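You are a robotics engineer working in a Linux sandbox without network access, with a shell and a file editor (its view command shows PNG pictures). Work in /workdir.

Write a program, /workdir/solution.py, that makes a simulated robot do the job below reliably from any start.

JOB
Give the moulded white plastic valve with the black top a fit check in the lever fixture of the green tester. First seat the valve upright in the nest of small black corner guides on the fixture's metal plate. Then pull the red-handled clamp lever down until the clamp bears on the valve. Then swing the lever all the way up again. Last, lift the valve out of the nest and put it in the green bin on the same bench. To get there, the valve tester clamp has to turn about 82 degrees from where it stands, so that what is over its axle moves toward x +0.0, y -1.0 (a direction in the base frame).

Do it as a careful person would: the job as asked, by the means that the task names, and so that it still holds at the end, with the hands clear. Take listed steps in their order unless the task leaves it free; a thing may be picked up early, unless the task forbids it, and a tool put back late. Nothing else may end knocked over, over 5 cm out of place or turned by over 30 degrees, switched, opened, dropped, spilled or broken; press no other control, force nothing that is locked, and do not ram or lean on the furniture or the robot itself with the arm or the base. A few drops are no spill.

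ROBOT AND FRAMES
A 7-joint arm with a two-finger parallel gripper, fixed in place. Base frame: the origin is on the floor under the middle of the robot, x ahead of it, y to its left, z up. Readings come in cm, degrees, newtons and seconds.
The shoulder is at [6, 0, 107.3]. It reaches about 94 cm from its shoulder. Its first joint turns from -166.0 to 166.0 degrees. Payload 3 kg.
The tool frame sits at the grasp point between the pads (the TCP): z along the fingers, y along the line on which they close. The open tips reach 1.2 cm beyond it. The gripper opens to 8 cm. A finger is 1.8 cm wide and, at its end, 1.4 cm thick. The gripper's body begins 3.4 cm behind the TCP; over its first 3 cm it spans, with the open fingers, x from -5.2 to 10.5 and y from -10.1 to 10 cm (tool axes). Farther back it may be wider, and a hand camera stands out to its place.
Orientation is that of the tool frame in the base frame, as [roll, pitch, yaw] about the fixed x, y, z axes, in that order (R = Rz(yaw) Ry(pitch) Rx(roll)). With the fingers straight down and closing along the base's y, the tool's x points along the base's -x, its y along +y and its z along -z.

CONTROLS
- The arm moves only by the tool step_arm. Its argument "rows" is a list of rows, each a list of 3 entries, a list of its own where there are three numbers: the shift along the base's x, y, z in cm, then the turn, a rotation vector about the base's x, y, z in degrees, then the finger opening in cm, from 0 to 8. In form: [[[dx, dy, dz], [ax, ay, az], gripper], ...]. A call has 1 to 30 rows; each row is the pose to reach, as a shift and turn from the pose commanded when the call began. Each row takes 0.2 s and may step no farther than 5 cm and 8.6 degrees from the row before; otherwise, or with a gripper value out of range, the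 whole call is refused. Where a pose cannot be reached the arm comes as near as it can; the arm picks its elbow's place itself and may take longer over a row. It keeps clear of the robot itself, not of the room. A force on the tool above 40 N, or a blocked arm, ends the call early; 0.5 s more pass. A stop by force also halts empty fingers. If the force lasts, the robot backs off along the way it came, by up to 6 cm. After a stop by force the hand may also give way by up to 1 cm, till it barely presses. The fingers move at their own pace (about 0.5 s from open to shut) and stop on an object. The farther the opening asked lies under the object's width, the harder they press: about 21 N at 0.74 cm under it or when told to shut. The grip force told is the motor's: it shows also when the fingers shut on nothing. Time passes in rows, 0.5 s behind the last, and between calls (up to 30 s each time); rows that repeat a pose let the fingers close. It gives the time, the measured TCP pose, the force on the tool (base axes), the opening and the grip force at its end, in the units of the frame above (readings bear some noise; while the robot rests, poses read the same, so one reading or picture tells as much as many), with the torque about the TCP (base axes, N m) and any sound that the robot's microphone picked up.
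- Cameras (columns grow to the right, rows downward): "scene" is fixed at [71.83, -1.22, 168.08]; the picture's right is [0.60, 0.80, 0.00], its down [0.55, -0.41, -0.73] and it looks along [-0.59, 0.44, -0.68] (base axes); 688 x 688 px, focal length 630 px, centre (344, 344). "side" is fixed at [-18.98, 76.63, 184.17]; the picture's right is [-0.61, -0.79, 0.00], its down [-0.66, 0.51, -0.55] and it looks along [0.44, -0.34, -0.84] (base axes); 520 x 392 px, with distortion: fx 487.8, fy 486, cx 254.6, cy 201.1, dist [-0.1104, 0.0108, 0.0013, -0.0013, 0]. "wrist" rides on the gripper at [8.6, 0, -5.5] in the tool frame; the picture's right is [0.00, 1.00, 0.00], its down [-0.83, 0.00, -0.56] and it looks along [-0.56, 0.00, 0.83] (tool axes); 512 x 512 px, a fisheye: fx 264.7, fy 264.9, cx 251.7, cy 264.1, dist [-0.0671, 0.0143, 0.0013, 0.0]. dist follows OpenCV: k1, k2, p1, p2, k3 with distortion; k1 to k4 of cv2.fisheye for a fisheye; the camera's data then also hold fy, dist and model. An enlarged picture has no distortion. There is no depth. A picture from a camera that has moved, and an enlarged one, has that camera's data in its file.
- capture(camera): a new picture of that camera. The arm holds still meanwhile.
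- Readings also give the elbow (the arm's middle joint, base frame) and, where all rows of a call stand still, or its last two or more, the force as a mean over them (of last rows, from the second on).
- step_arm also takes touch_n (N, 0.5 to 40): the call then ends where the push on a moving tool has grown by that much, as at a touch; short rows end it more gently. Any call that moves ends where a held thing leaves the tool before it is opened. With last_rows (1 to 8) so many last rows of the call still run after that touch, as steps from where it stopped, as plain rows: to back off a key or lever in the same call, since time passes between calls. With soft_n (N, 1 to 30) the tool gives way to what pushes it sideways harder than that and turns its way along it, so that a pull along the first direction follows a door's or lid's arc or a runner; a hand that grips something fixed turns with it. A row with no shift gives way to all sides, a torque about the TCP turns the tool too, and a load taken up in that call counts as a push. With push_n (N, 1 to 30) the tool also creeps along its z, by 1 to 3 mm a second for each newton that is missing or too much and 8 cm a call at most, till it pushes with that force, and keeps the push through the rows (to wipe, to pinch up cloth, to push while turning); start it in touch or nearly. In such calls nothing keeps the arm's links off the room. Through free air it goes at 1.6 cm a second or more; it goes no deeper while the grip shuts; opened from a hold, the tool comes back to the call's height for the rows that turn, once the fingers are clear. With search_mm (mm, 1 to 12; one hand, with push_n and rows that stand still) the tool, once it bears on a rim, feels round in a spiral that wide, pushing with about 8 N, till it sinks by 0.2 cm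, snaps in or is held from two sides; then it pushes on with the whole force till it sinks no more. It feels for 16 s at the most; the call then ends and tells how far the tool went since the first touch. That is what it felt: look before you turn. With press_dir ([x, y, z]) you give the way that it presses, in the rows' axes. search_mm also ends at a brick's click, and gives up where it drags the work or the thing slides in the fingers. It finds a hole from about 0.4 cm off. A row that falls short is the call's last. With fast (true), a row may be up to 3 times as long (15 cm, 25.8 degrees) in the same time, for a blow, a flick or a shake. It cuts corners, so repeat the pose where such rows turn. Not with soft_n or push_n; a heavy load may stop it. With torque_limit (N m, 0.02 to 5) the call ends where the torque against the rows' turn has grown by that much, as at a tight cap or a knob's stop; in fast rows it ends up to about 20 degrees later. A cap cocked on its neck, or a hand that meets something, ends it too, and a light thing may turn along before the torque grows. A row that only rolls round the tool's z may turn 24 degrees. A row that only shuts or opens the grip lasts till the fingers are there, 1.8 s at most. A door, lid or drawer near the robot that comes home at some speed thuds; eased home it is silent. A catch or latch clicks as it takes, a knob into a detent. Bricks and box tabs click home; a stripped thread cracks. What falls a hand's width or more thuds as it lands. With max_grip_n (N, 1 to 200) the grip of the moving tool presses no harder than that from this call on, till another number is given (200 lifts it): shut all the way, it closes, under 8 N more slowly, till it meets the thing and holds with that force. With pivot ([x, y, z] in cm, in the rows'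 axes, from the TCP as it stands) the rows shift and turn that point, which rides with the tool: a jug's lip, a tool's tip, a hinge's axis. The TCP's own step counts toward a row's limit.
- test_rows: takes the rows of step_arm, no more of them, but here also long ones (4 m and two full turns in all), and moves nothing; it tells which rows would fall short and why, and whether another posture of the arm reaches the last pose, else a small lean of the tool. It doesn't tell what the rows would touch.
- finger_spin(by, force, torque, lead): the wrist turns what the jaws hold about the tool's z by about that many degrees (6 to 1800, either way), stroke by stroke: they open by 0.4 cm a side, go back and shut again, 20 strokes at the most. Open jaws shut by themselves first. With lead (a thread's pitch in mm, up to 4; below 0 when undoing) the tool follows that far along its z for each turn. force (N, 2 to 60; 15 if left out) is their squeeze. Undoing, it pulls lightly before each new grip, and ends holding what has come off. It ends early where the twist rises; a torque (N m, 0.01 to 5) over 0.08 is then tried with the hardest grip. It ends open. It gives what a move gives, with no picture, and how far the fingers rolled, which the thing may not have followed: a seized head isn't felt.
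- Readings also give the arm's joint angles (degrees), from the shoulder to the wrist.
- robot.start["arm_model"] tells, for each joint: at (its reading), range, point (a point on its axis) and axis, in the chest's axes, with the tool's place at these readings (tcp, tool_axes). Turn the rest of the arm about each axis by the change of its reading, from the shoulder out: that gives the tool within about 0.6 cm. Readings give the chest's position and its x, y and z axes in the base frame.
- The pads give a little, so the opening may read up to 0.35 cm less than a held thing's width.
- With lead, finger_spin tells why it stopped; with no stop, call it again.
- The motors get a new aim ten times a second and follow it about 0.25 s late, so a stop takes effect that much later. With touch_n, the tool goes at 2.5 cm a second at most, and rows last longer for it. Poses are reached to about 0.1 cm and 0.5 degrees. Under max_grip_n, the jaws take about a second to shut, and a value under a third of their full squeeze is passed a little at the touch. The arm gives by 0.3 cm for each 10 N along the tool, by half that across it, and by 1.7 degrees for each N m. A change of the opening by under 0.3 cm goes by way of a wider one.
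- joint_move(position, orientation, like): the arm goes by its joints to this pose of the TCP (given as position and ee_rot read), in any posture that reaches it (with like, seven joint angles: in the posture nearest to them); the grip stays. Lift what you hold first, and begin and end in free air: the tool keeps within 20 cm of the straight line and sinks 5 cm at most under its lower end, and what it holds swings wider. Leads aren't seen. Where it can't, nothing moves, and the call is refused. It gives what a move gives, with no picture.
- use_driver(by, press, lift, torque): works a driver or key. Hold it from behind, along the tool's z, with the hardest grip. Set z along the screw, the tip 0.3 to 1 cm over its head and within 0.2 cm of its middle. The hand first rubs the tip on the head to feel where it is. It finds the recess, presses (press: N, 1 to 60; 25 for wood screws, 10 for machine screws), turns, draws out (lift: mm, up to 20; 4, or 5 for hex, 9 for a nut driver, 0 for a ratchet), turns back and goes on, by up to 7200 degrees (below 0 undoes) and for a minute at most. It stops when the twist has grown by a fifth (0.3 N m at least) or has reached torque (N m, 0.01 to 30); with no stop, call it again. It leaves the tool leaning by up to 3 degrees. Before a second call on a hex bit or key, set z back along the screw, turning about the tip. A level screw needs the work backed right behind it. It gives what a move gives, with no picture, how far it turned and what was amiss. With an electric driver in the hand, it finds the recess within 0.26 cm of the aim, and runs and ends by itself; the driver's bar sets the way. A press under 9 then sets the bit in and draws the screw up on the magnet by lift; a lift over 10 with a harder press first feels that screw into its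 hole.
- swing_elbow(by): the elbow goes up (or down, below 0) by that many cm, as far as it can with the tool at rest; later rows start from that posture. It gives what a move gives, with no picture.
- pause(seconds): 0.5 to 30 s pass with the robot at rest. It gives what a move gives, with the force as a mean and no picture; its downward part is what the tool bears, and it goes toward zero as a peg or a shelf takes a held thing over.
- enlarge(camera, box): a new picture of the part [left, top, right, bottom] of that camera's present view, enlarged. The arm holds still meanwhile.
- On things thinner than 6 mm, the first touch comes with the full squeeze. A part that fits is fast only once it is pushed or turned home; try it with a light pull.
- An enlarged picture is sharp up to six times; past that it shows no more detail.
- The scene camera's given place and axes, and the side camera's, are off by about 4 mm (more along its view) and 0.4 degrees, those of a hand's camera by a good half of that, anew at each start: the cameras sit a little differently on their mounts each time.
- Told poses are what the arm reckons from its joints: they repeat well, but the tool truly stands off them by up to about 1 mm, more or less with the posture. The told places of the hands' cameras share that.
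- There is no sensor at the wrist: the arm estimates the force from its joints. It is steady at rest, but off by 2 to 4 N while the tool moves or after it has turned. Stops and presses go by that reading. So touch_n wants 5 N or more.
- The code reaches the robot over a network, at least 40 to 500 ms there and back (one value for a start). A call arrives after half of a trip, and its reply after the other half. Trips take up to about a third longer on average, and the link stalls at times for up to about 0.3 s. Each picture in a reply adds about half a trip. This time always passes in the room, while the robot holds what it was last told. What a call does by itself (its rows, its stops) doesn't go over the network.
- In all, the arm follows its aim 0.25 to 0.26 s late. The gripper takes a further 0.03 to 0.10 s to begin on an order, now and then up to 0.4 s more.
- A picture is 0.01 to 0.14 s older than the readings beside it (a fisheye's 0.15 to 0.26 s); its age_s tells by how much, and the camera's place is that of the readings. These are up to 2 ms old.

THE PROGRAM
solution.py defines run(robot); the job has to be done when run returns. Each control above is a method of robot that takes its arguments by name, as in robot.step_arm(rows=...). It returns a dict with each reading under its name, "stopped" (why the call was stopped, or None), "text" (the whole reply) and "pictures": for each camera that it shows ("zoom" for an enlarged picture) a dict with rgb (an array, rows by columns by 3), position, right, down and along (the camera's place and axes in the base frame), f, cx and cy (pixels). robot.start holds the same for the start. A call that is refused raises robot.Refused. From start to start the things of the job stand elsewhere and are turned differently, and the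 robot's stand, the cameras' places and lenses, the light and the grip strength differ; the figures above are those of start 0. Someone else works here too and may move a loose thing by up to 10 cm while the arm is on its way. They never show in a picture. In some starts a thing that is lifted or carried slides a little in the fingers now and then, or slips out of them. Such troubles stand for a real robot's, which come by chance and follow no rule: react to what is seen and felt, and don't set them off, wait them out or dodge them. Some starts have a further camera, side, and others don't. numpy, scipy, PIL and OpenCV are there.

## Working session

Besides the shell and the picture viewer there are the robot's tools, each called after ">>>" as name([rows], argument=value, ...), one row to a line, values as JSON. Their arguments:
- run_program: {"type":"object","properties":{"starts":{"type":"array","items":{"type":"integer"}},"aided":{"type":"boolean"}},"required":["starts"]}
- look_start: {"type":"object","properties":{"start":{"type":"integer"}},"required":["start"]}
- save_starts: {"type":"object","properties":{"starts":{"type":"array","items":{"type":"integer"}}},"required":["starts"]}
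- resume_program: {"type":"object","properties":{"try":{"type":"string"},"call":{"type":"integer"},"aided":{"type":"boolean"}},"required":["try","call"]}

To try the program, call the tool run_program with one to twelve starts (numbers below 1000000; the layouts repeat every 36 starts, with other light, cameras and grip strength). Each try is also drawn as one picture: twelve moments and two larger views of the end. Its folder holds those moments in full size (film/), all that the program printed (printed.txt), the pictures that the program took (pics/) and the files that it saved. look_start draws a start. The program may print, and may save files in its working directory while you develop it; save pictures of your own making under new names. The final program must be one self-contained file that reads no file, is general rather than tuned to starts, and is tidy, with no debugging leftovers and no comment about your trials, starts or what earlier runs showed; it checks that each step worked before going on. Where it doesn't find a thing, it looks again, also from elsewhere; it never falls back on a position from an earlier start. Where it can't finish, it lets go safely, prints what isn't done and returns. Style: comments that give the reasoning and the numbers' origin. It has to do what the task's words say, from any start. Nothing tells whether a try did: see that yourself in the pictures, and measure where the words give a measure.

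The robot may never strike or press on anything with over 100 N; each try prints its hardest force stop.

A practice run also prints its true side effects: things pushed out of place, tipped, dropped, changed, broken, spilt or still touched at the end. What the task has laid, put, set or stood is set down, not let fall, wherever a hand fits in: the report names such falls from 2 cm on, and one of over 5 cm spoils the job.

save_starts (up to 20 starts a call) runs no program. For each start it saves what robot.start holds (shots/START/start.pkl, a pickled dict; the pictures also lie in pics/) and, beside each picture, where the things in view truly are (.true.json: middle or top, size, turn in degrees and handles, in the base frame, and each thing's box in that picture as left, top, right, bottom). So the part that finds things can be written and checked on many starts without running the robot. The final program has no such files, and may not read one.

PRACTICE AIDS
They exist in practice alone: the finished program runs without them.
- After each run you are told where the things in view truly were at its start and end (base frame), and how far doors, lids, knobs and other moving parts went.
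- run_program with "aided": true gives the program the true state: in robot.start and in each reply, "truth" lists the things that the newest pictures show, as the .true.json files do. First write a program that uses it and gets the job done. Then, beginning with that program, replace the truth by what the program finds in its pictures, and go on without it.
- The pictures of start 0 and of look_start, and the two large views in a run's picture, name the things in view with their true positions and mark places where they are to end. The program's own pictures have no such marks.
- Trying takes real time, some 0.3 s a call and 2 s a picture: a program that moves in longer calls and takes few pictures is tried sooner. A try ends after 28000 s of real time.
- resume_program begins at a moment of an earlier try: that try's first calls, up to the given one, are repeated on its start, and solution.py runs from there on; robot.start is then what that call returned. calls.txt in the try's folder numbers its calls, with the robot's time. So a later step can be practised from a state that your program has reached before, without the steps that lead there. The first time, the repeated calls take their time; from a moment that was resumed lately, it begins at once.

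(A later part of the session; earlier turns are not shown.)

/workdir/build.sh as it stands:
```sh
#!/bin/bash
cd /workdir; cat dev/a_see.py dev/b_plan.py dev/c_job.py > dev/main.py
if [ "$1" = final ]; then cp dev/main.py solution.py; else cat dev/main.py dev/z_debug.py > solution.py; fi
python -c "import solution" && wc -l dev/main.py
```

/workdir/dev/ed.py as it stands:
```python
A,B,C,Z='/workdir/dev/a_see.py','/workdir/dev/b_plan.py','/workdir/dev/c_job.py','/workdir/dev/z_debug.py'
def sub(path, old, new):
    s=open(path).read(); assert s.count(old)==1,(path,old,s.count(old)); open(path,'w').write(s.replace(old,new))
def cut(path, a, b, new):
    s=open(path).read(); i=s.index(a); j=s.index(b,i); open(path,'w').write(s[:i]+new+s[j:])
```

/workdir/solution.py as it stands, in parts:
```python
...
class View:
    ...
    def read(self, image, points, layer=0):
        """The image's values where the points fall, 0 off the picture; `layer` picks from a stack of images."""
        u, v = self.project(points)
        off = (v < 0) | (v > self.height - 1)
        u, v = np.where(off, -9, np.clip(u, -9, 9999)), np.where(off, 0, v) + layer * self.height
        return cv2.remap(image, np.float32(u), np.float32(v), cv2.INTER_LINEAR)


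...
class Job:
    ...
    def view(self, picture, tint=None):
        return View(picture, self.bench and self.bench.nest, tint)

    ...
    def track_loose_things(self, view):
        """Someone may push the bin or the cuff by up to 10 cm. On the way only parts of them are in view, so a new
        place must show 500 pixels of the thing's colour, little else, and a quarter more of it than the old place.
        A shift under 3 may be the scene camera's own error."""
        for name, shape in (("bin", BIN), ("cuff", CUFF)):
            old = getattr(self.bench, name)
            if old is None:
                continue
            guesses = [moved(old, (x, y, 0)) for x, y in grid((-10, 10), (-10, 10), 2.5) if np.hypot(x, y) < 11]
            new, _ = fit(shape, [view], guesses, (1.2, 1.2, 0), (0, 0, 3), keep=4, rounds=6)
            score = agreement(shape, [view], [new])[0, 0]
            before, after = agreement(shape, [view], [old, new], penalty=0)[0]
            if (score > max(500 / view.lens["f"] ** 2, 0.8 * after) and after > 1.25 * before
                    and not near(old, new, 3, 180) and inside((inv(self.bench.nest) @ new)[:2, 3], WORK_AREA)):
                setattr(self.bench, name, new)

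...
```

```bash
cd /workdir/dev && python - <<'EOF'
from ed import *
sub(C, '''        """Someone may push the bin or the cuff by up to 10 cm. On the way only parts of them are in view, so a new
        place must show 500 pixels of the thing's colour, little else, and a quarter more of it than the old place.
        A shift under 3 may be the scene camera's own error."""
''', '''        """Someone may push the bin or the cuff by up to 10 cm. On the way only parts of them are in view, so a new
        place must show little but the thing's colour, and more of it than the old place: by a quarter, and by 500
        pixels. A shift under 3 may be the scene camera's own error."""
''')
sub(C, '''            if (score > max(500 / view.lens["f"] ** 2, 0.8 * after) and after > 1.25 * before
''', '''            if (score > 0.8 * after and after > max(1.25 * before, before + 500 / view.lens["f"] ** 2)
''')
EOF
cd .. && ./build.sh final && awk 'length>120' solution.py; python -m pyflakes solution.py 2>&1 | head; grep -n -i "trial\|start \|earlier\|debug\|truth\|open(" solution.py; python - <<'EOF'
import ast, re
src = open('/workdir/solution.py').read(); t = ast.parse(src)
names = [n.name for n in ast.walk(t) if isinstance(n, (ast.FunctionDef, ast.ClassDef))] + [x.id for n in t.body if isinstance(n, ast.Assign) for tg in n.targets for x in ast.walk(tg) if isinstance(x, ast.Name)]
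print([n for n in names if len(re.findall(r'\b' + n + r'\b', src)) < 2])
EOF
```

```text
1137 dev/main.py
python3.13: No module named pyflakes
314:    `swivel` about the `axes`; `settle` puts each trial pose on its support."""
505:        """Tool poses from start to end that climb over what they must, and go round it where that is cheaper."""
['run']
```

>>> run_program(starts=[1001,1014,1027,2040,2053,3066,3079,4092,5105,6118,7131,8144])

```text
start 1001: the program ran to its end; ended at 190 s after 105 calls; force stops 0; side effects: none; picture: runs/042_start1001/film.png
truly, at the start (base frame, cm): solenoid valve middle [28.2, 48.2, 88.3], turned -162.0 degrees; valve tester nest top [20.0, 68.0, 87.0], turned 0.0 degrees; valve tester clamp middle [20.0, 74.5, 106.8], turned to 85.0 degrees (shut -3.0, open 85.0); parts bin middle [61.3, 44.9, 88.0], turned 156.0 degrees; hose cuff middle [16.6, 43.0, 87.7], turned 90.0 degrees; valve tester left sealing cup middle [13.0, 68.0, 88.7], slid to -0.0 (shut 0.0, open 2.6)
truly, at the end (base frame, cm): solenoid valve middle [61.5, 44.8, 88.6], turned 156.0 degrees; valve tester nest top [20.0, 68.0, 87.0], turned 0.0 degrees; valve tester clamp middle [20.0, 74.5, 106.8], turned to 85.0 degrees (shut -3.0, open 85.0); parts bin middle [61.3, 44.9, 88.0], turned 156.0 degrees; valve tester start button middle [52.3, 60.4, 95.0], slid to -0.0 (shut 0.0, open 0.4); valve tester air dial middle [44.5, 59.9, 95.0], turned to 0.0 degrees (shut 0.0, open 120.0); valve tester power switch middle [36.7, 59.9, 95.0], turned to 90.0 degrees (shut 0.0, open 90.0); hose cuff middle [16.6, 43.0, 87.7], turned 90.0 degrees
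truly, parts that move: valve tester clamp turns from -3 (shut) to 85 (open) degrees: 85 at the start, -0.7 to 85 on the way, 85 at the end; valve tester left sealing cup slides from 0 (shut) to 26 (open) mm: -0 at the start, -0 to -0 on the way, -0 at the end; valve tester power switch turns from 0 (shut) to 90 (open) degrees: 90 at the start, 90 to 90 on the way, 90 at the end; valve tester air dial turns from 0 (shut) to 120 (open) degrees: 0 at the start, 0 to 0 on the way, 0 at the end; valve tester right sealing cup slides from 0 (shut) to 26 (open) mm: -0 at the start, -0 to -0 on the way, -0 at the end; valve tester start button slides from 0 (shut) to 4 (open) mm: -0 at the start, -0 to -0 on the way, -0 at the end; valve bench top drawer slides from 0 (shut) to 382 (open) mm: 0 at the start, 0 to 0 on the way, 0 at the end; valve bench middle drawer slides from 0 (shut) to 382 (open) mm: 0 at the start, 0 to 0 on the way, 0 at the end

start 1014: the program ran to its end; ended at 210 s after 116 calls; force stops 0; side effects: none; picture: runs/042_start1014/film.png
truly, at the start (base frame, cm): solenoid valve middle [28.9, 36.8, 88.3], turned -102.0 degrees; valve tester nest top [20.0, 63.0, 87.0], turned 0.0 degrees; valve tester clamp middle [20.0, 69.5, 106.8], turned to 85.0 degrees (shut -3.0, open 85.0); parts bin middle [57.0, 39.8, 88.0], turned 26.0 degrees
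truly, at the end (base frame, cm): solenoid valve middle [56.7, 39.6, 88.6], turned 126.0 degrees; valve tester nest top [20.0, 63.0, 87.0], turned 0.0 degrees; valve tester clamp middle [20.0, 69.5, 106.8], turned to 85.0 degrees (shut -3.0, open 85.0); parts bin middle [57.0, 39.8, 88.0], turned 26.0 degrees; valve tester start button middle [52.3, 55.4, 95.0], slid to -0.0 (shut 0.0, open 0.4); valve tester air dial middle [44.5, 54.9, 95.0], turned to 0.0 degrees (shut 0.0, open 120.0); valve tester power switch middle [36.7, 54.9, 95.0], turned to 90.0 degrees (shut 0.0, open 90.0); valve tester right sealing cup middle [27.0, 63.0, 88.7], slid to -0.0 (shut 0.0, open 2.6)
truly, parts that move: valve tester clamp turns from -3 (shut) to 85 (open) degrees: 85 at the start, -0.7 to 85 on the way, 85 at the end; valve tester power switch turns from 0 (shut) to 90 (open) degrees: 90 at the start, 90 to 90 on the way, 90 at the end; valve tester air dial turns from 0 (shut) to 120 (open) degrees: 0 at the start, 0 to 0 on the way, 0 at the end; valve tester start button slides from 0 (shut) to 4 (open) mm: -0 at the start, -0 to -0 on the way, -0 at the end; valve tester right sealing cup slides from 0 (shut) to 26 (open) mm: -0 at the start, -0 to -0 on the way, -0 at the end; valve tester left sealing cup slides from 0 (shut) to 26 (open) mm: -0 at the start, -0 to -0 on the way, -0 at the end; valve bench top drawer slides from 0 (shut) to 382 (open) mm: 0 at the start, 0 to 0 on the way, 0 at the end; valve bench middle drawer slides from 0 (shut) to 382 (open) mm: 0 at the start, 0 to 0 on the way, 0 at the end

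start 1027: the program ran to its end; ended at 205 s after 113 calls; force stops 0; side effects: none; picture: runs/042_start1027/film.png
truly, at the start (base frame, cm): solenoid valve middle [18.0, 29.2, 88.3], turned -19.0 degrees; valve tester nest top [20.0, 63.0, 87.0], turned 0.0 degrees; valve tester clamp middle [20.0, 69.5, 106.8], turned to 85.0 degrees (shut -3.0, open 85.0); parts bin middle [60.1, 43.1, 88.0], turned -40.0 degrees
truly, at the end (base frame, cm): solenoid valve middle [60.1, 42.9, 88.6], turned 140.0 degrees; valve tester nest top [20.0, 63.0, 87.0], turned 0.0 degrees; valve tester clamp middle [20.0, 69.5, 106.8], turned to 85.0 degrees (shut -3.0, open 85.0); parts bin middle [60.1, 43.1, 88.0], turned -40.0 degrees; valve tester start button middle [52.3, 55.4, 95.0], slid to -0.0 (shut 0.0, open 0.4); valve tester air dial middle [44.5, 54.9, 95.0], turned to 0.0 degrees (shut 0.0, open 120.0); valve tester power switch middle [36.7, 54.9, 95.0], turned to 90.0 degrees (shut 0.0, open 90.0); valve tester right sealing cup middle [27.0, 63.0, 88.7], slid to -0.0 (shut 0.0, open 2.6)
truly, parts that move: valve tester clamp turns from -3 (shut) to 85 (open) degrees: 85 at the start, -0.7 to 85 on the way, 85 at the end; valve tester power switch turns from 0 (shut) to 90 (open) degrees: 90 at the start, 90 to 90 on the way, 90 at the end; valve tester air dial turns from 0 (shut) to 120 (open) degrees: 0 at the start, 0 to 0 on the way, 0 at the end; valve tester right sealing cup slides from 0 (shut) to 26 (open) mm: -0 at the start, -0 to -0 on the way, -0 at the end; valve tester start button slides from 0 (shut) to 4 (open) mm: -0 at the start, -0 to -0 on the way, -0 at the end; valve tester left sealing cup slides from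 0 (shut) to 26 (open) mm: -0 at the start, -0 to -0 on the way, -0 at the end; valve bench top drawer slides from 0 (shut) to 382 (open) mm: 0 at the start, 0 to 0 on the way, 0 at the end; valve bench middle drawer slides from 0 (shut) to 382 (open) mm: 0 at the start, 0 to 0 on the way, 0 at the end

start 2040: the program ran to its end; ended at 188 s after 99 calls; force stops 0; side effects: none; picture: runs/042_start2040/film.png
truly, at the start (base frame, cm): solenoid valve middle [28.0, 43.4, 88.3], turned 37.0 degrees; valve tester nest top [20.0, 68.0, 87.0], turned 0.0 degrees; valve tester clamp middle [20.0, 74.5, 106.8], turned to 85.0 degrees (shut -3.0, open 85.0); parts bin middle [54.8, 40.8, 88.0], turned 55.0 degrees
truly, at the end (base frame, cm): solenoid valve middle [54.2, 40.5, 88.6], turned -45.0 degrees; valve tester nest top [20.0, 68.0, 87.0], turned 0.0 degrees; valve tester clamp middle [20.0, 74.5, 106.8], turned to 85.0 degrees (shut -3.0, open 85.0); parts bin middle [54.8, 40.8, 88.0], turned 55.0 degrees; valve tester start button middle [52.3, 60.4, 95.0], slid to -0.0 (shut 0.0, open 0.4); valve tester air dial middle [44.5, 59.9, 95.0], turned to 0.0 degrees (shut 0.0, open 120.0); valve tester power switch middle [36.7, 59.9, 95.0], turned to 90.0 degrees (shut 0.0, open 90.0); valve tester right sealing cup middle [27.0, 68.0, 88.7], slid to -0.0 (shut 0.0, open 2.6)
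truly, parts that move: valve tester clamp turns from -3 (shut) to 85 (open) degrees: 85 at the start, -0.7 to 85 on the way, 85 at the end; valve tester power switch turns from 0 (shut) to 90 (open) degrees: 90 at the start, 90 to 90 on the way, 90 at the end; valve tester air dial turns from 0 (shut) to 120 (open) degrees: 0 at the start, 0 to 0 on the way, 0 at the end; valve tester right sealing cup slides from 0 (shut) to 26 (open) mm: -0 at the start, -0 to -0 on the way, -0 at the end; valve tester start button slides from 0 (shut) to 4 (open) mm: -0 at the start, -0 to -0 on the way, -0 at the end; valve tester left sealing cup slides from 0 (shut) to 26 (open) mm: -0 at the start, -0 to -0 on the way, -0 at the end

start 2053: the program ran to its end; ended at 227 s after 114 calls; force stops 0; side effects: none; picture: runs/042_start2053/film.png
truly, at the start (base frame, cm): solenoid valve middle [24.0, 29.7, 88.3], turned 29.0 degrees; valve tester nest top [20.0, 63.0, 87.0], turned 0.0 degrees; valve tester clamp middle [20.0, 69.5, 106.8], turned to 85.0 degrees (shut -3.0, open 85.0); parts bin middle [68.7, 43.9, 88.0], turned -123.0 degrees; valve tester left sealing cup middle [13.0, 63.0, 88.7], slid to -0.0 (shut 0.0, open 2.6); hose cuff middle [17.7, 38.0, 87.7], turned 90.0 degrees
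truly, at the end (base frame, cm): solenoid valve middle [68.5, 43.4, 88.6], turned -43.0 degrees; valve tester nest top [20.0, 63.0, 87.0], turned 0.0 degrees; valve tester clamp middle [20.0, 69.5, 106.8], turned to 85.0 degrees (shut -3.0, open 85.0); parts bin middle [68.7, 43.9, 88.0], turned -123.0 degrees; valve tester start button middle [52.3, 55.4, 95.0], slid to -0.0 (shut 0.0, open 0.4); valve tester air dial middle [44.5, 54.9, 95.0], turned to 0.0 degrees (shut 0.0, open 120.0); valve tester power switch middle [36.7, 54.9, 95.0], turned to 90.0 degrees (shut 0.0, open 90.0); hose cuff middle [17.7, 38.0, 87.7], turned 90.0 degrees
truly, parts that move: valve tester clamp turns from -3 (shut) to 85 (open) degrees: 85 at the start, -0.7 to 85 on the way, 85 at the end; valve tester left sealing cup slides from 0 (shut) to 26 (open) mm: -0 at the start, -0 to -0 on the way, -0 at the end; valve tester power switch turns from 0 (shut) to 90 (open) degrees: 90 at the start, 90 to 90 on the way, 90 at the end; valve tester air dial turns from 0 (shut) to 120 (open) degrees: 0 at the start, 0 to 0 on the way, 0 at the end; valve tester right sealing cup slides from 0 (shut) to 26 (open) mm: -0 at the start, -0 to -0 on the way, -0 at the end; valve tester start button slides from 0 (shut) to 4 (open) mm: -0 at the start, -0 to -0 on the way, -0 at the end; valve bench top drawer slides from 0 (shut) to 382 (open) mm: 0 at the start, 0 to 0 on the way, 0 at the end; valve bench middle drawer slides from 0 (shut) to 382 (open) mm: 0 at the start, 0 to 0 on the way, 0 at the end

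start 3066: the program ran to its end; ended at 267 s after 116 calls; force stops 0; side effects: none; picture: runs/042_start3066/film.png
truly, at the start (base frame, cm): solenoid valve middle [28.9, 36.8, 88.3], turned -102.0 degrees; valve tester nest top [20.0, 63.0, 87.0], turned 0.0 degrees; valve tester clamp middle [20.0, 69.5, 106.8], turned to 85.0 degrees (shut -3.0, open 85.0); parts bin middle [57.0, 39.8, 88.0], turned 26.0 degrees
truly, at the end (base frame, cm): solenoid valve middle [56.6, 39.8, 88.6], turned 127.0 degrees; valve tester nest top [20.0, 63.0, 87.0], turned 0.0 degrees; valve tester clamp middle [20.0, 69.5, 106.8], turned to 85.0 degrees (shut -3.0, open 85.0); parts bin middle [57.0, 39.8, 88.0], turned 26.0 degrees; valve tester start button middle [52.3, 55.4, 95.0], slid to -0.0 (shut 0.0, open 0.4); valve tester air dial middle [44.5, 54.9, 95.0], turned to 0.0 degrees (shut 0.0, open 120.0); valve tester power switch middle [36.7, 54.9, 95.0], turned to 90.0 degrees (shut 0.0, open 90.0); valve tester right sealing cup middle [27.0, 63.0, 88.7], slid to -0.0 (shut 0.0, open 2.6)
truly, parts that move: valve tester clamp turns from -3 (shut) to 85 (open) degrees: 85 at the start, -0.7 to 85 on the way, 85 at the end; valve tester power switch turns from 0 (shut) to 90 (open) degrees: 90 at the start, 90 to 90 on the way, 90 at the end; valve tester air dial turns from 0 (shut) to 120 (open) degrees: 0 at the start, 0 to 0 on the way, 0 at the end; valve tester start button slides from 0 (shut) to 4 (open) mm: -0 at the start, -0 to -0 on the way, -0 at the end; valve tester right sealing cup slides from 0 (shut) to 26 (open) mm: -0 at the start, -0 to -0 on the way, -0 at the end; valve tester left sealing cup slides from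 0 (shut) to 26 (open) mm: -0 at the start, -0 to -0 on the way, -0 at the end; valve bench top drawer slides from 0 (shut) to 382 (open) mm: 0 at the start, 0 to 0 on the way, 0 at the end; valve bench middle drawer slides from 0 (shut) to 382 (open) mm: 0 at the start, 0 to 0 on the way, 0 at the end

start 3079: the program ran to its end; ended at 218 s after 114 calls; force stops 0; side effects: none; picture: runs/042_start3079/film.png
truly, at the start (base frame, cm): solenoid valve middle [18.0, 29.2, 88.3], turned -19.0 degrees; valve tester nest top [20.0, 63.0, 87.0], turned 0.0 degrees; valve tester clamp middle [20.0, 69.5, 106.8], turned to 85.0 degrees (shut -3.0, open 85.0); parts bin middle [60.1, 43.1, 88.0], turned -40.0 degrees
truly, at the end (base frame, cm): solenoid valve middle [60.2, 42.9, 88.6], turned -41.0 degrees; valve tester nest top [20.0, 63.0, 87.0], turned 0.0 degrees; valve tester clamp middle [20.0, 69.5, 106.8], turned to 85.0 degrees (shut -3.0, open 85.0); parts bin middle [60.1, 43.1, 88.0], turned -40.0 degrees; valve tester start button middle [52.3, 55.4, 95.0], slid to -0.0 (shut 0.0, open 0.4); valve tester air dial middle [44.5, 54.9, 95.0], turned to 0.0 degrees (shut 0.0, open 120.0); valve tester power switch middle [36.7, 54.9, 95.0], turned to 90.0 degrees (shut 0.0, open 90.0); valve tester right sealing cup middle [27.0, 63.0, 88.7], slid to -0.0 (shut 0.0, open 2.6)
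truly, parts that move: valve tester clamp turns from -3 (shut) to 85 (open) degrees: 85 at the start, -0.7 to 85 on the way, 85 at the end; valve tester power switch turns from 0 (shut) to 90 (open) degrees: 90 at the start, 90 to 90 on the way, 90 at the end; valve tester air dial turns from 0 (shut) to 120 (open) degrees: 0 at the start, 0 to 0 on the way, 0 at the end; valve tester start button slides from 0 (shut) to 4 (open) mm: -0 at the start, -0 to -0 on the way, -0 at the end; valve tester right sealing cup slides from 0 (shut) to 26 (open) mm: -0 at the start, -0 to -0 on the way, -0 at the end; valve tester left sealing cup slides from 0 (shut) to 26 (open) mm: -0 at the start, -0 to -0 on the way, -0 at the end; valve bench top drawer slides from 0 (shut) to 382 (open) mm: 0 at the start, 0 to 0 on the way, 0 at the end; valve bench middle drawer slides from 0 (shut) to 382 (open) mm: 0 at the start, 0 to 0 on the way, 0 at the end

start 4092: the program ran to its end; ended at 207 s after 103 calls; force stops 0; side effects: none; picture: runs/042_start4092/film.png
truly, at the start (base frame, cm): solenoid valve middle [28.0, 43.4, 88.3], turned 37.0 degrees; valve tester nest top [20.0, 68.0, 87.0], turned 0.0 degrees; valve tester clamp middle [20.0, 74.5, 106.8], turned to 85.0 degrees (shut -3.0, open 85.0); parts bin middle [54.8, 40.8, 88.0], turned 55.0 degrees
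truly, at the end (base frame, cm): solenoid valve middle [54.7, 40.7, 88.6], turned -45.0 degrees; valve tester nest top [20.0, 68.0, 87.0], turned 0.0 degrees; valve tester clamp middle [20.0, 74.5, 106.8], turned to 85.0 degrees (shut -3.0, open 85.0); parts bin middle [54.8, 40.8, 88.0], turned 55.0 degrees; valve tester start button middle [52.3, 60.4, 95.0], slid to -0.0 (shut 0.0, open 0.4); valve tester air dial middle [44.5, 59.9, 95.0], turned to 0.0 degrees (shut 0.0, open 120.0); valve tester power switch middle [36.7, 59.9, 95.0], turned to 90.0 degrees (shut 0.0, open 90.0); valve tester right sealing cup middle [27.0, 68.0, 88.7], slid to -0.0 (shut 0.0, open 2.6)
truly, parts that move: valve tester clamp turns from -3 (shut) to 85 (open) degrees: 85 at the start, -0.7 to 85 on the way, 85 at the end; valve tester power switch turns from 0 (shut) to 90 (open) degrees: 90 at the start, 90 to 90 on the way, 90 at the end; valve tester air dial turns from 0 (shut) to 120 (open) degrees: 0 at the start, 0 to 0 on the way, 0 at the end; valve tester start button slides from 0 (shut) to 4 (open) mm: -0 at the start, -0 to -0 on the way, -0 at the end; valve tester right sealing cup slides from 0 (shut) to 26 (open) mm: -0 at the start, -0 to -0 on the way, -0 at the end; valve tester left sealing cup slides from 0 (shut) to 26 (open) mm: -0 at the start, -0 to -0 on the way, -0 at the end; valve bench top drawer slides from 0 (shut) to 382 (open) mm: 0 at the start, 0 to 0 on the way, 0 at the end; valve bench middle drawer slides from 0 (shut) to 382 (open) mm: 0 at the start, 0 to 0 on the way, 0 at the end

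start 5105: the program ran to its end; ended at 189 s after 106 calls; force stops 0; side effects: none; picture: runs/042_start5105/film.png
truly, at the start (base frame, cm): solenoid valve middle [28.2, 48.2, 88.3], turned -162.0 degrees; valve tester nest top [20.0, 68.0, 87.0], turned 0.0 degrees; valve tester clamp middle [20.0, 74.5, 106.8], turned to 85.0 degrees (shut -3.0, open 85.0); parts bin middle [61.3, 44.9, 88.0], turned 156.0 degrees; valve tester power switch middle [36.7, 59.9, 95.0], turned to 90.0 degrees (shut 0.0, open 90.0); valve tester air dial middle [44.5, 59.9, 95.0], turned to 0.0 degrees (shut 0.0, open 120.0); hose cuff middle [16.6, 43.0, 87.7], turned 90.0 degrees; valve tester start button middle [52.3, 60.4, 95.0], slid to -0.0 (shut 0.0, open 0.4); valve tester right sealing cup middle [27.0, 68.0, 88.7], slid to -0.0 (shut 0.0, open 2.6); water strainer middle [33.4, 87.2, 148.5], turned -3.0 degrees
truly, at the end (base frame, cm): solenoid valve middle [61.4, 44.8, 88.6], turned 156.0 degrees; valve tester nest top [20.0, 68.0, 87.0], turned 0.0 degrees; valve tester clamp middle [20.0, 74.5, 106.8], turned to 85.0 degrees (shut -3.0, open 85.0); parts bin middle [61.3, 44.9, 88.0], turned 156.0 degrees; valve tester start button middle [52.3, 60.4, 95.0], slid to -0.0 (shut 0.0, open 0.4); valve tester air dial middle [44.5, 59.9, 95.0], turned to 0.0 degrees (shut 0.0, open 120.0); valve tester power switch middle [36.7, 59.9, 95.0], turned to 90.0 degrees (shut 0.0, open 90.0); valve tester right sealing cup middle [27.0, 68.0, 88.7], slid to -0.0 (shut 0.0, open 2.6); hose cuff middle [16.6, 43.0, 87.7], turned 90.0 degrees
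truly, parts that move: valve tester clamp turns from -3 (shut) to 85 (open) degrees: 85 at the start, -0.7 to 85 on the way, 85 at the end; valve tester power switch turns from 0 (shut) to 90 (open) degrees: 90 at the start, 90 to 90 on the way, 90 at the end; valve tester air dial turns from 0 (shut) to 120 (open) degrees: 0 at the start, 0 to 0 on the way, 0 at the end; valve tester start button slides from 0 (shut) to 4 (open) mm: -0 at the start, -0 to -0 on the way, -0 at the end; valve tester right sealing cup slides from 0 (shut) to 26 (open) mm: -0 at the start, -0 to -0 on the way, -0 at the end; valve tester left sealing cup slides from 0 (shut) to 26 (open) mm: -0 at the start, -0 to -0 on the way, -0 at the end; valve bench top drawer slides from 0 (shut) to 382 (open) mm: 0 at the start, 0 to 0 on the way, 0 at the end; valve bench middle drawer slides from 0 (shut) to 382 (open) mm: 0 at the start, 0 to 0 on the way, 0 at the end

start 6118: the program ran to its end; ended at 296 s after 136 calls; force stops 0; side effects: none; picture: runs/042_start6118/film.png
truly, at the start (base frame, cm): solenoid valve middle [15.3, 41.2, 88.3], turned 56.0 degrees; valve tester nest top [15.0, 63.0, 87.0], turned 0.0 degrees; valve tester clamp middle [15.0, 69.5, 106.8], turned to 85.0 degrees (shut -3.0, open 85.0); parts bin middle [54.8, 46.1, 88.0], turned 172.0 degrees
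truly, at the end (base frame, cm): solenoid valve middle [54.8, 46.1, 88.6], turned -8.0 degrees; valve tester nest top [15.0, 63.0, 87.0], turned 0.0 degrees; valve tester clamp middle [15.0, 69.5, 106.8], turned to 85.0 degrees (shut -3.0, open 85.0); parts bin middle [54.8, 46.1, 88.0], turned 172.0 degrees; valve tester start button middle [47.3, 55.4, 95.0], slid to -0.0 (shut 0.0, open 0.4); valve tester air dial middle [39.5, 54.9, 95.0], turned to 0.0 degrees (shut 0.0, open 120.0); valve tester power switch middle [31.7, 54.9, 95.0], turned to 90.0 degrees (shut 0.0, open 90.0); valve tester right sealing cup middle [22.0, 63.0, 88.7], slid to -0.0 (shut 0.0, open 2.6)
truly, parts that move: valve tester clamp turns from -3 (shut) to 85 (open) degrees: 85 at the start, -0.7 to 85 on the way, 85 at the end; valve tester power switch turns from 0 (shut) to 90 (open) degrees: 90 at the start, 90 to 90 on the way, 90 at the end; valve tester air dial turns from 0 (shut) to 120 (open) degrees: 0 at the start, 0 to 0 on the way, 0 at the end; valve tester start button slides from 0 (shut) to 4 (open) mm: -0 at the start, -0 to -0 on the way, -0 at the end; valve tester right sealing cup slides from 0 (shut) to 26 (open) mm: -0 at the start, -0 to -0 on the way, -0 at the end; valve tester left sealing cup slides from 0 (shut) to 26 (open) mm: -0 at the start, -0 to -0 on the way, -0 at the end; valve bench top drawer slides from 0 (shut) to 382 (open) mm: 0 at the start, 0 to 0 on the way, 0 at the end; valve bench middle drawer slides from 0 (shut) to 382 (open) mm: 0 at the start, 0 to 0 on the way, 0 at the end

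start 7131: the program ran to its end; ended at 240 s after 123 calls; force stops 0; side effects: none; picture: runs/042_start7131/film.png
truly, at the start (base frame, cm): solenoid valve middle [7.4, 29.6, 88.3], turned 97.0 degrees; valve tester nest top [15.0, 63.0, 87.0], turned 0.0 degrees; valve tester clamp middle [15.0, 69.5, 106.8], turned to 85.0 degrees (shut -3.0, open 85.0); parts bin middle [56.9, 42.7, 88.0], turned -75.0 degrees; hose cuff middle [5.9, 38.0, 87.7], turned 90.0 degrees
truly, at the end (base frame, cm): solenoid valve middle [56.5, 42.8, 88.6], turned -55.0 degrees; valve tester nest top [15.0, 63.0, 87.0], turned 0.0 degrees; valve tester clamp middle [15.0, 69.5, 106.8], turned to 85.0 degrees (shut -3.0, open 85.0); parts bin middle [56.9, 42.7, 88.0], turned -75.0 degrees; valve tester start button middle [47.3, 55.4, 95.0], slid to -0.0 (shut 0.0, open 0.4); valve tester air dial middle [39.5, 54.9, 95.0], turned to 0.0 degrees (shut 0.0, open 120.0); valve tester power switch middle [31.7, 54.9, 95.0], turned to 90.0 degrees (shut 0.0, open 90.0); valve tester right sealing cup middle [22.0, 63.0, 88.7], slid to -0.0 (shut 0.0, open 2.6)
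truly, parts that move: valve tester clamp turns from -3 (shut) to 85 (open) degrees: 85 at the start, -0.7 to 85 on the way, 85 at the end; valve tester power switch turns from 0 (shut) to 90 (open) degrees: 90 at the start, 90 to 90 on the way, 90 at the end; valve tester air dial turns from 0 (shut) to 120 (open) degrees: 0 at the start, 0 to 0 on the way, 0 at the end; valve tester right sealing cup slides from 0 (shut) to 26 (open) mm: -0 at the start, -0 to -0 on the way, -0 at the end; valve tester start button slides from 0 (shut) to 4 (open) mm: -0 at the start, -0 to -0 on the way, -0 at the end; valve tester left sealing cup slides from 0 (shut) to 26 (open) mm: -0 at the start, -0 to -0 on the way, -0 at the end; valve bench top drawer slides from 0 (shut) to 382 (open) mm: 0 at the start, 0 to 0 on the way, 0 at the end; valve bench middle drawer slides from 0 (shut) to 382 (open) mm: 0 at the start, 0 to 0 on the way, 0 at the end

start 8144: the program ran to its end; ended at 210 s after 106 calls; force stops 0; side effects: none; picture: runs/042_start8144/film.png
truly, at the start (base frame, cm): solenoid valve middle [32.8, 30.6, 88.3], turned -148.0 degrees; valve tester nest top [25.0, 63.0, 87.0], turned 0.0 degrees; valve tester clamp middle [25.0, 69.5, 106.8], turned to 85.0 degrees (shut -3.0, open 85.0); parts bin middle [56.4, 41.1, 88.0], turned 43.0 degrees; valve tester power switch middle [41.7, 54.9, 95.0], turned to 90.0 degrees (shut 0.0, open 90.0); valve tester air dial middle [49.5, 54.9, 95.0], turned to 0.0 degrees (shut 0.0, open 120.0)
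truly, at the end (base frame, cm): solenoid valve middle [56.3, 40.9, 88.6], turned 143.0 degrees; valve tester nest top [25.0, 63.0, 87.0], turned 0.0 degrees; valve tester clamp middle [25.0, 69.5, 106.8], turned to 85.0 degrees (shut -3.0, open 85.0); parts bin middle [56.4, 41.1, 88.0], turned 43.0 degrees; valve tester start button middle [57.3, 55.4, 95.0], slid to -0.0 (shut 0.0, open 0.4); valve tester air dial middle [49.5, 54.9, 95.0], turned to 0.0 degrees (shut 0.0, open 120.0); valve tester power switch middle [41.7, 54.9, 95.0], turned to 90.0 degrees (shut 0.0, open 90.0); valve tester right sealing cup middle [32.0, 63.0, 88.7], slid to -0.0 (shut 0.0, open 2.6)
truly, parts that move: valve tester clamp turns from -3 (shut) to 85 (open) degrees: 85 at the start, -0.7 to 85 on the way, 85 at the end; valve tester power switch turns from 0 (shut) to 90 (open) degrees: 90 at the start, 90 to 90 on the way, 90 at the end; valve tester air dial turns from 0 (shut) to 120 (open) degrees: 0 at the start, 0 to 0 on the way, 0 at the end; valve tester start button slides from 0 (shut) to 4 (open) mm: -0 at the start, -0 to -0 on the way, -0 at the end; valve tester right sealing cup slides from 0 (shut) to 26 (open) mm: -0 at the start, -0 to -0 on the way, -0 at the end; valve tester left sealing cup slides from 0 (shut) to 26 (open) mm: -0 at the start, -0 to -0 on the way, -0 at the end; valve bench top drawer slides from 0 (shut) to 382 (open) mm: 0 at the start, 0 to 0 on the way, 0 at the end; valve bench middle drawer slides from 0 (shut) to 382 (open) mm: 0 at the start, 0 to 0 on the way, 0 at the end
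```

View /workdir/runs/042_start6118/film.png

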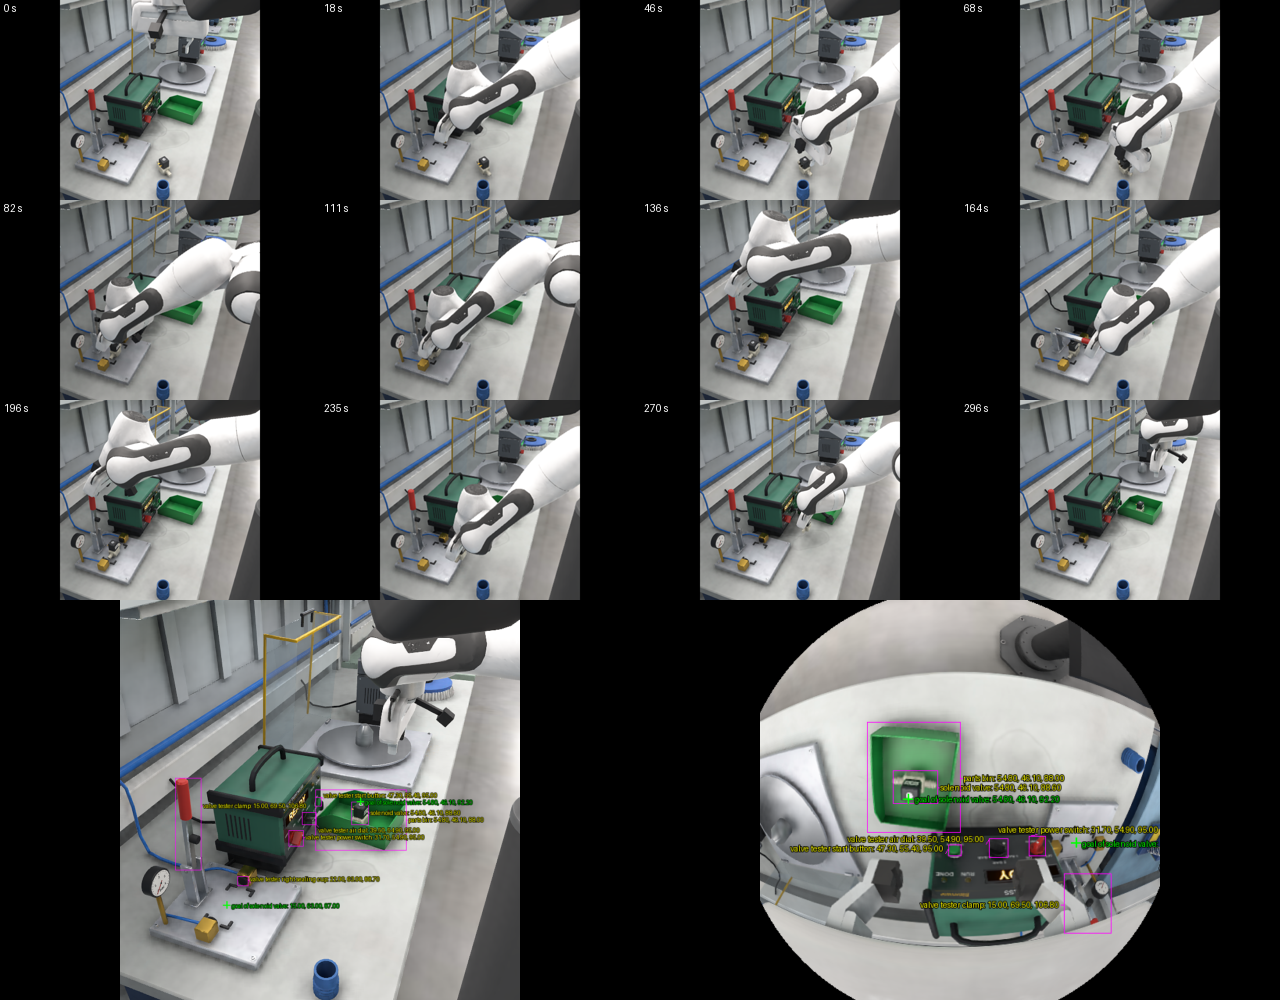

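```bash
cd /workdir && ls runs/042_start6118 runs/042_start6118/pics | head -70 | tr '\n' ' '; echo; wc -c runs/042_*/printed.txt; head -60 runs/042_start6118/calls.txt | awk '{printf "%s:%s ", $2, $4}'; echo; grep -hv "s [a-z_]*$" runs/042_*/calls.txt | head; python -c "
done={n%36 for n in [1001,1014,1027,2040,2053,3066,3079,4092,5105,6118,7131,8144]}
import random; random.seed(5)
rest=[k for k in range(36) if k not in done]; random.shuffle(rest); rest+=sorted(done)
print([36*random.randrange(300,27000)+k for k in rest])"
```

```text
runs/042_start6118: calls.txt film film.png pics printed.txt solution.py  runs/042_start6118/pics: 000_scene.json 000_scene.png 000_side.json 000_side.png 000_wrist.json 000_wrist.png 005_wrist.json 005_wrist.png 006_zoom.json 006_zoom.png 009_zoom.json 009_zoom.png 012_wrist.json 012_wrist.png 013_zoom.json 013_zoom.png 017_zoom.json 017_zoom.png 027_wrist.json 027_wrist.png 028_zoom.json 028_zoom.png 032_zoom.json 032_zoom.png 040_wrist.json 040_wrist.png 041_scene.json 041_scene.png 051_wrist.json 051_wrist.png 052_zoom.json 052_zoom.png 058_zoom.json 058_zoom.png 065_wrist.json 065_wrist.png 066_scene.json 066_scene.png 074_zoom.json 074_zoom.png 077_wrist.json 077_wrist.png 078_scene.json 078_scene.png 109_wrist.json 109_wrist.png 110_scene.json 110_scene.png 112_zoom.json 112_zoom.png 116_wrist.json 116_wrist.png 121_zoom.json 121_zoom.png 128_wrist.json 128_wrist.png 129_scene.json 129_scene.png 136_wrist.json 136_wrist.png 137_zoom.json 
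0 runs/042_start1001/printed.txt
0 runs/042_start1014/printed.txt
0 runs/042_start1027/printed.txt
0 runs/042_start2040/printed.txt
0 runs/042_start2053/printed.txt
0 runs/042_start3066/printed.txt
0 runs/042_start3079/printed.txt
0 runs/042_start4092/printed.txt
0 runs/042_start5105/printed.txt
0 runs/042_start6118/printed.txt
0 runs/042_start7131/printed.txt
0 runs/042_start8144/printed.txt
0 total
5.1:test_rows 10.6:step_arm 11.0:capture 11.9:enlarge 17.6:step_arm 18.0:enlarge 24.8:step_arm 25.2:capture 26.6:enlarge 28.7:test_rows 33.5:step_arm 33.8:enlarge 40.3:step_arm 42.0:step_arm 44.2:step_arm 45.6:step_arm 47.3:step_arm 52.1:step_arm 52.4:capture 53.9:enlarge 56.6:test_rows 61.5:step_arm 61.9:enlarge 67.8:step_arm 69.5:step_arm 70.9:step_arm 71.3:test_rows 74.5:step_arm 74.9:capture 75.7:capture 77.6:test_rows 82.1:step_arm 83.5:step_arm 85.2:step_arm 90.5:step_arm 91.7:step_arm 93.7:joint_move 94.0:capture 95.5:enlarge 97.7:test_rows 103.2:step_arm 104.7:step_arm 105.0:enlarge 110.8:step_arm 112.5:step_arm 114.0:step_arm 114.3:test_rows 116.2:step_arm 116.6:capture 117.4:capture 119.9:test_rows 122.0:step_arm 123.8:step_arm 125.0:step_arm 126.7:step_arm 129.6:step_arm 129.9:enlarge 136.5:step_arm 136.8:capture 137.6:capture 
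[199051, 909607, 951137, 95656, 174506, 739741, 739187, 535568, 160252, 166810, 12921, 17074, 257888, 923387, 264987, 206429, 207189, 352046, 380783, 245430, 646884, 810417, 748934, 252388, 225087, 825510, 243048, 462877, 363241, 36219, 436866, 500228, 206587, 182688, 322013, 87658]
```

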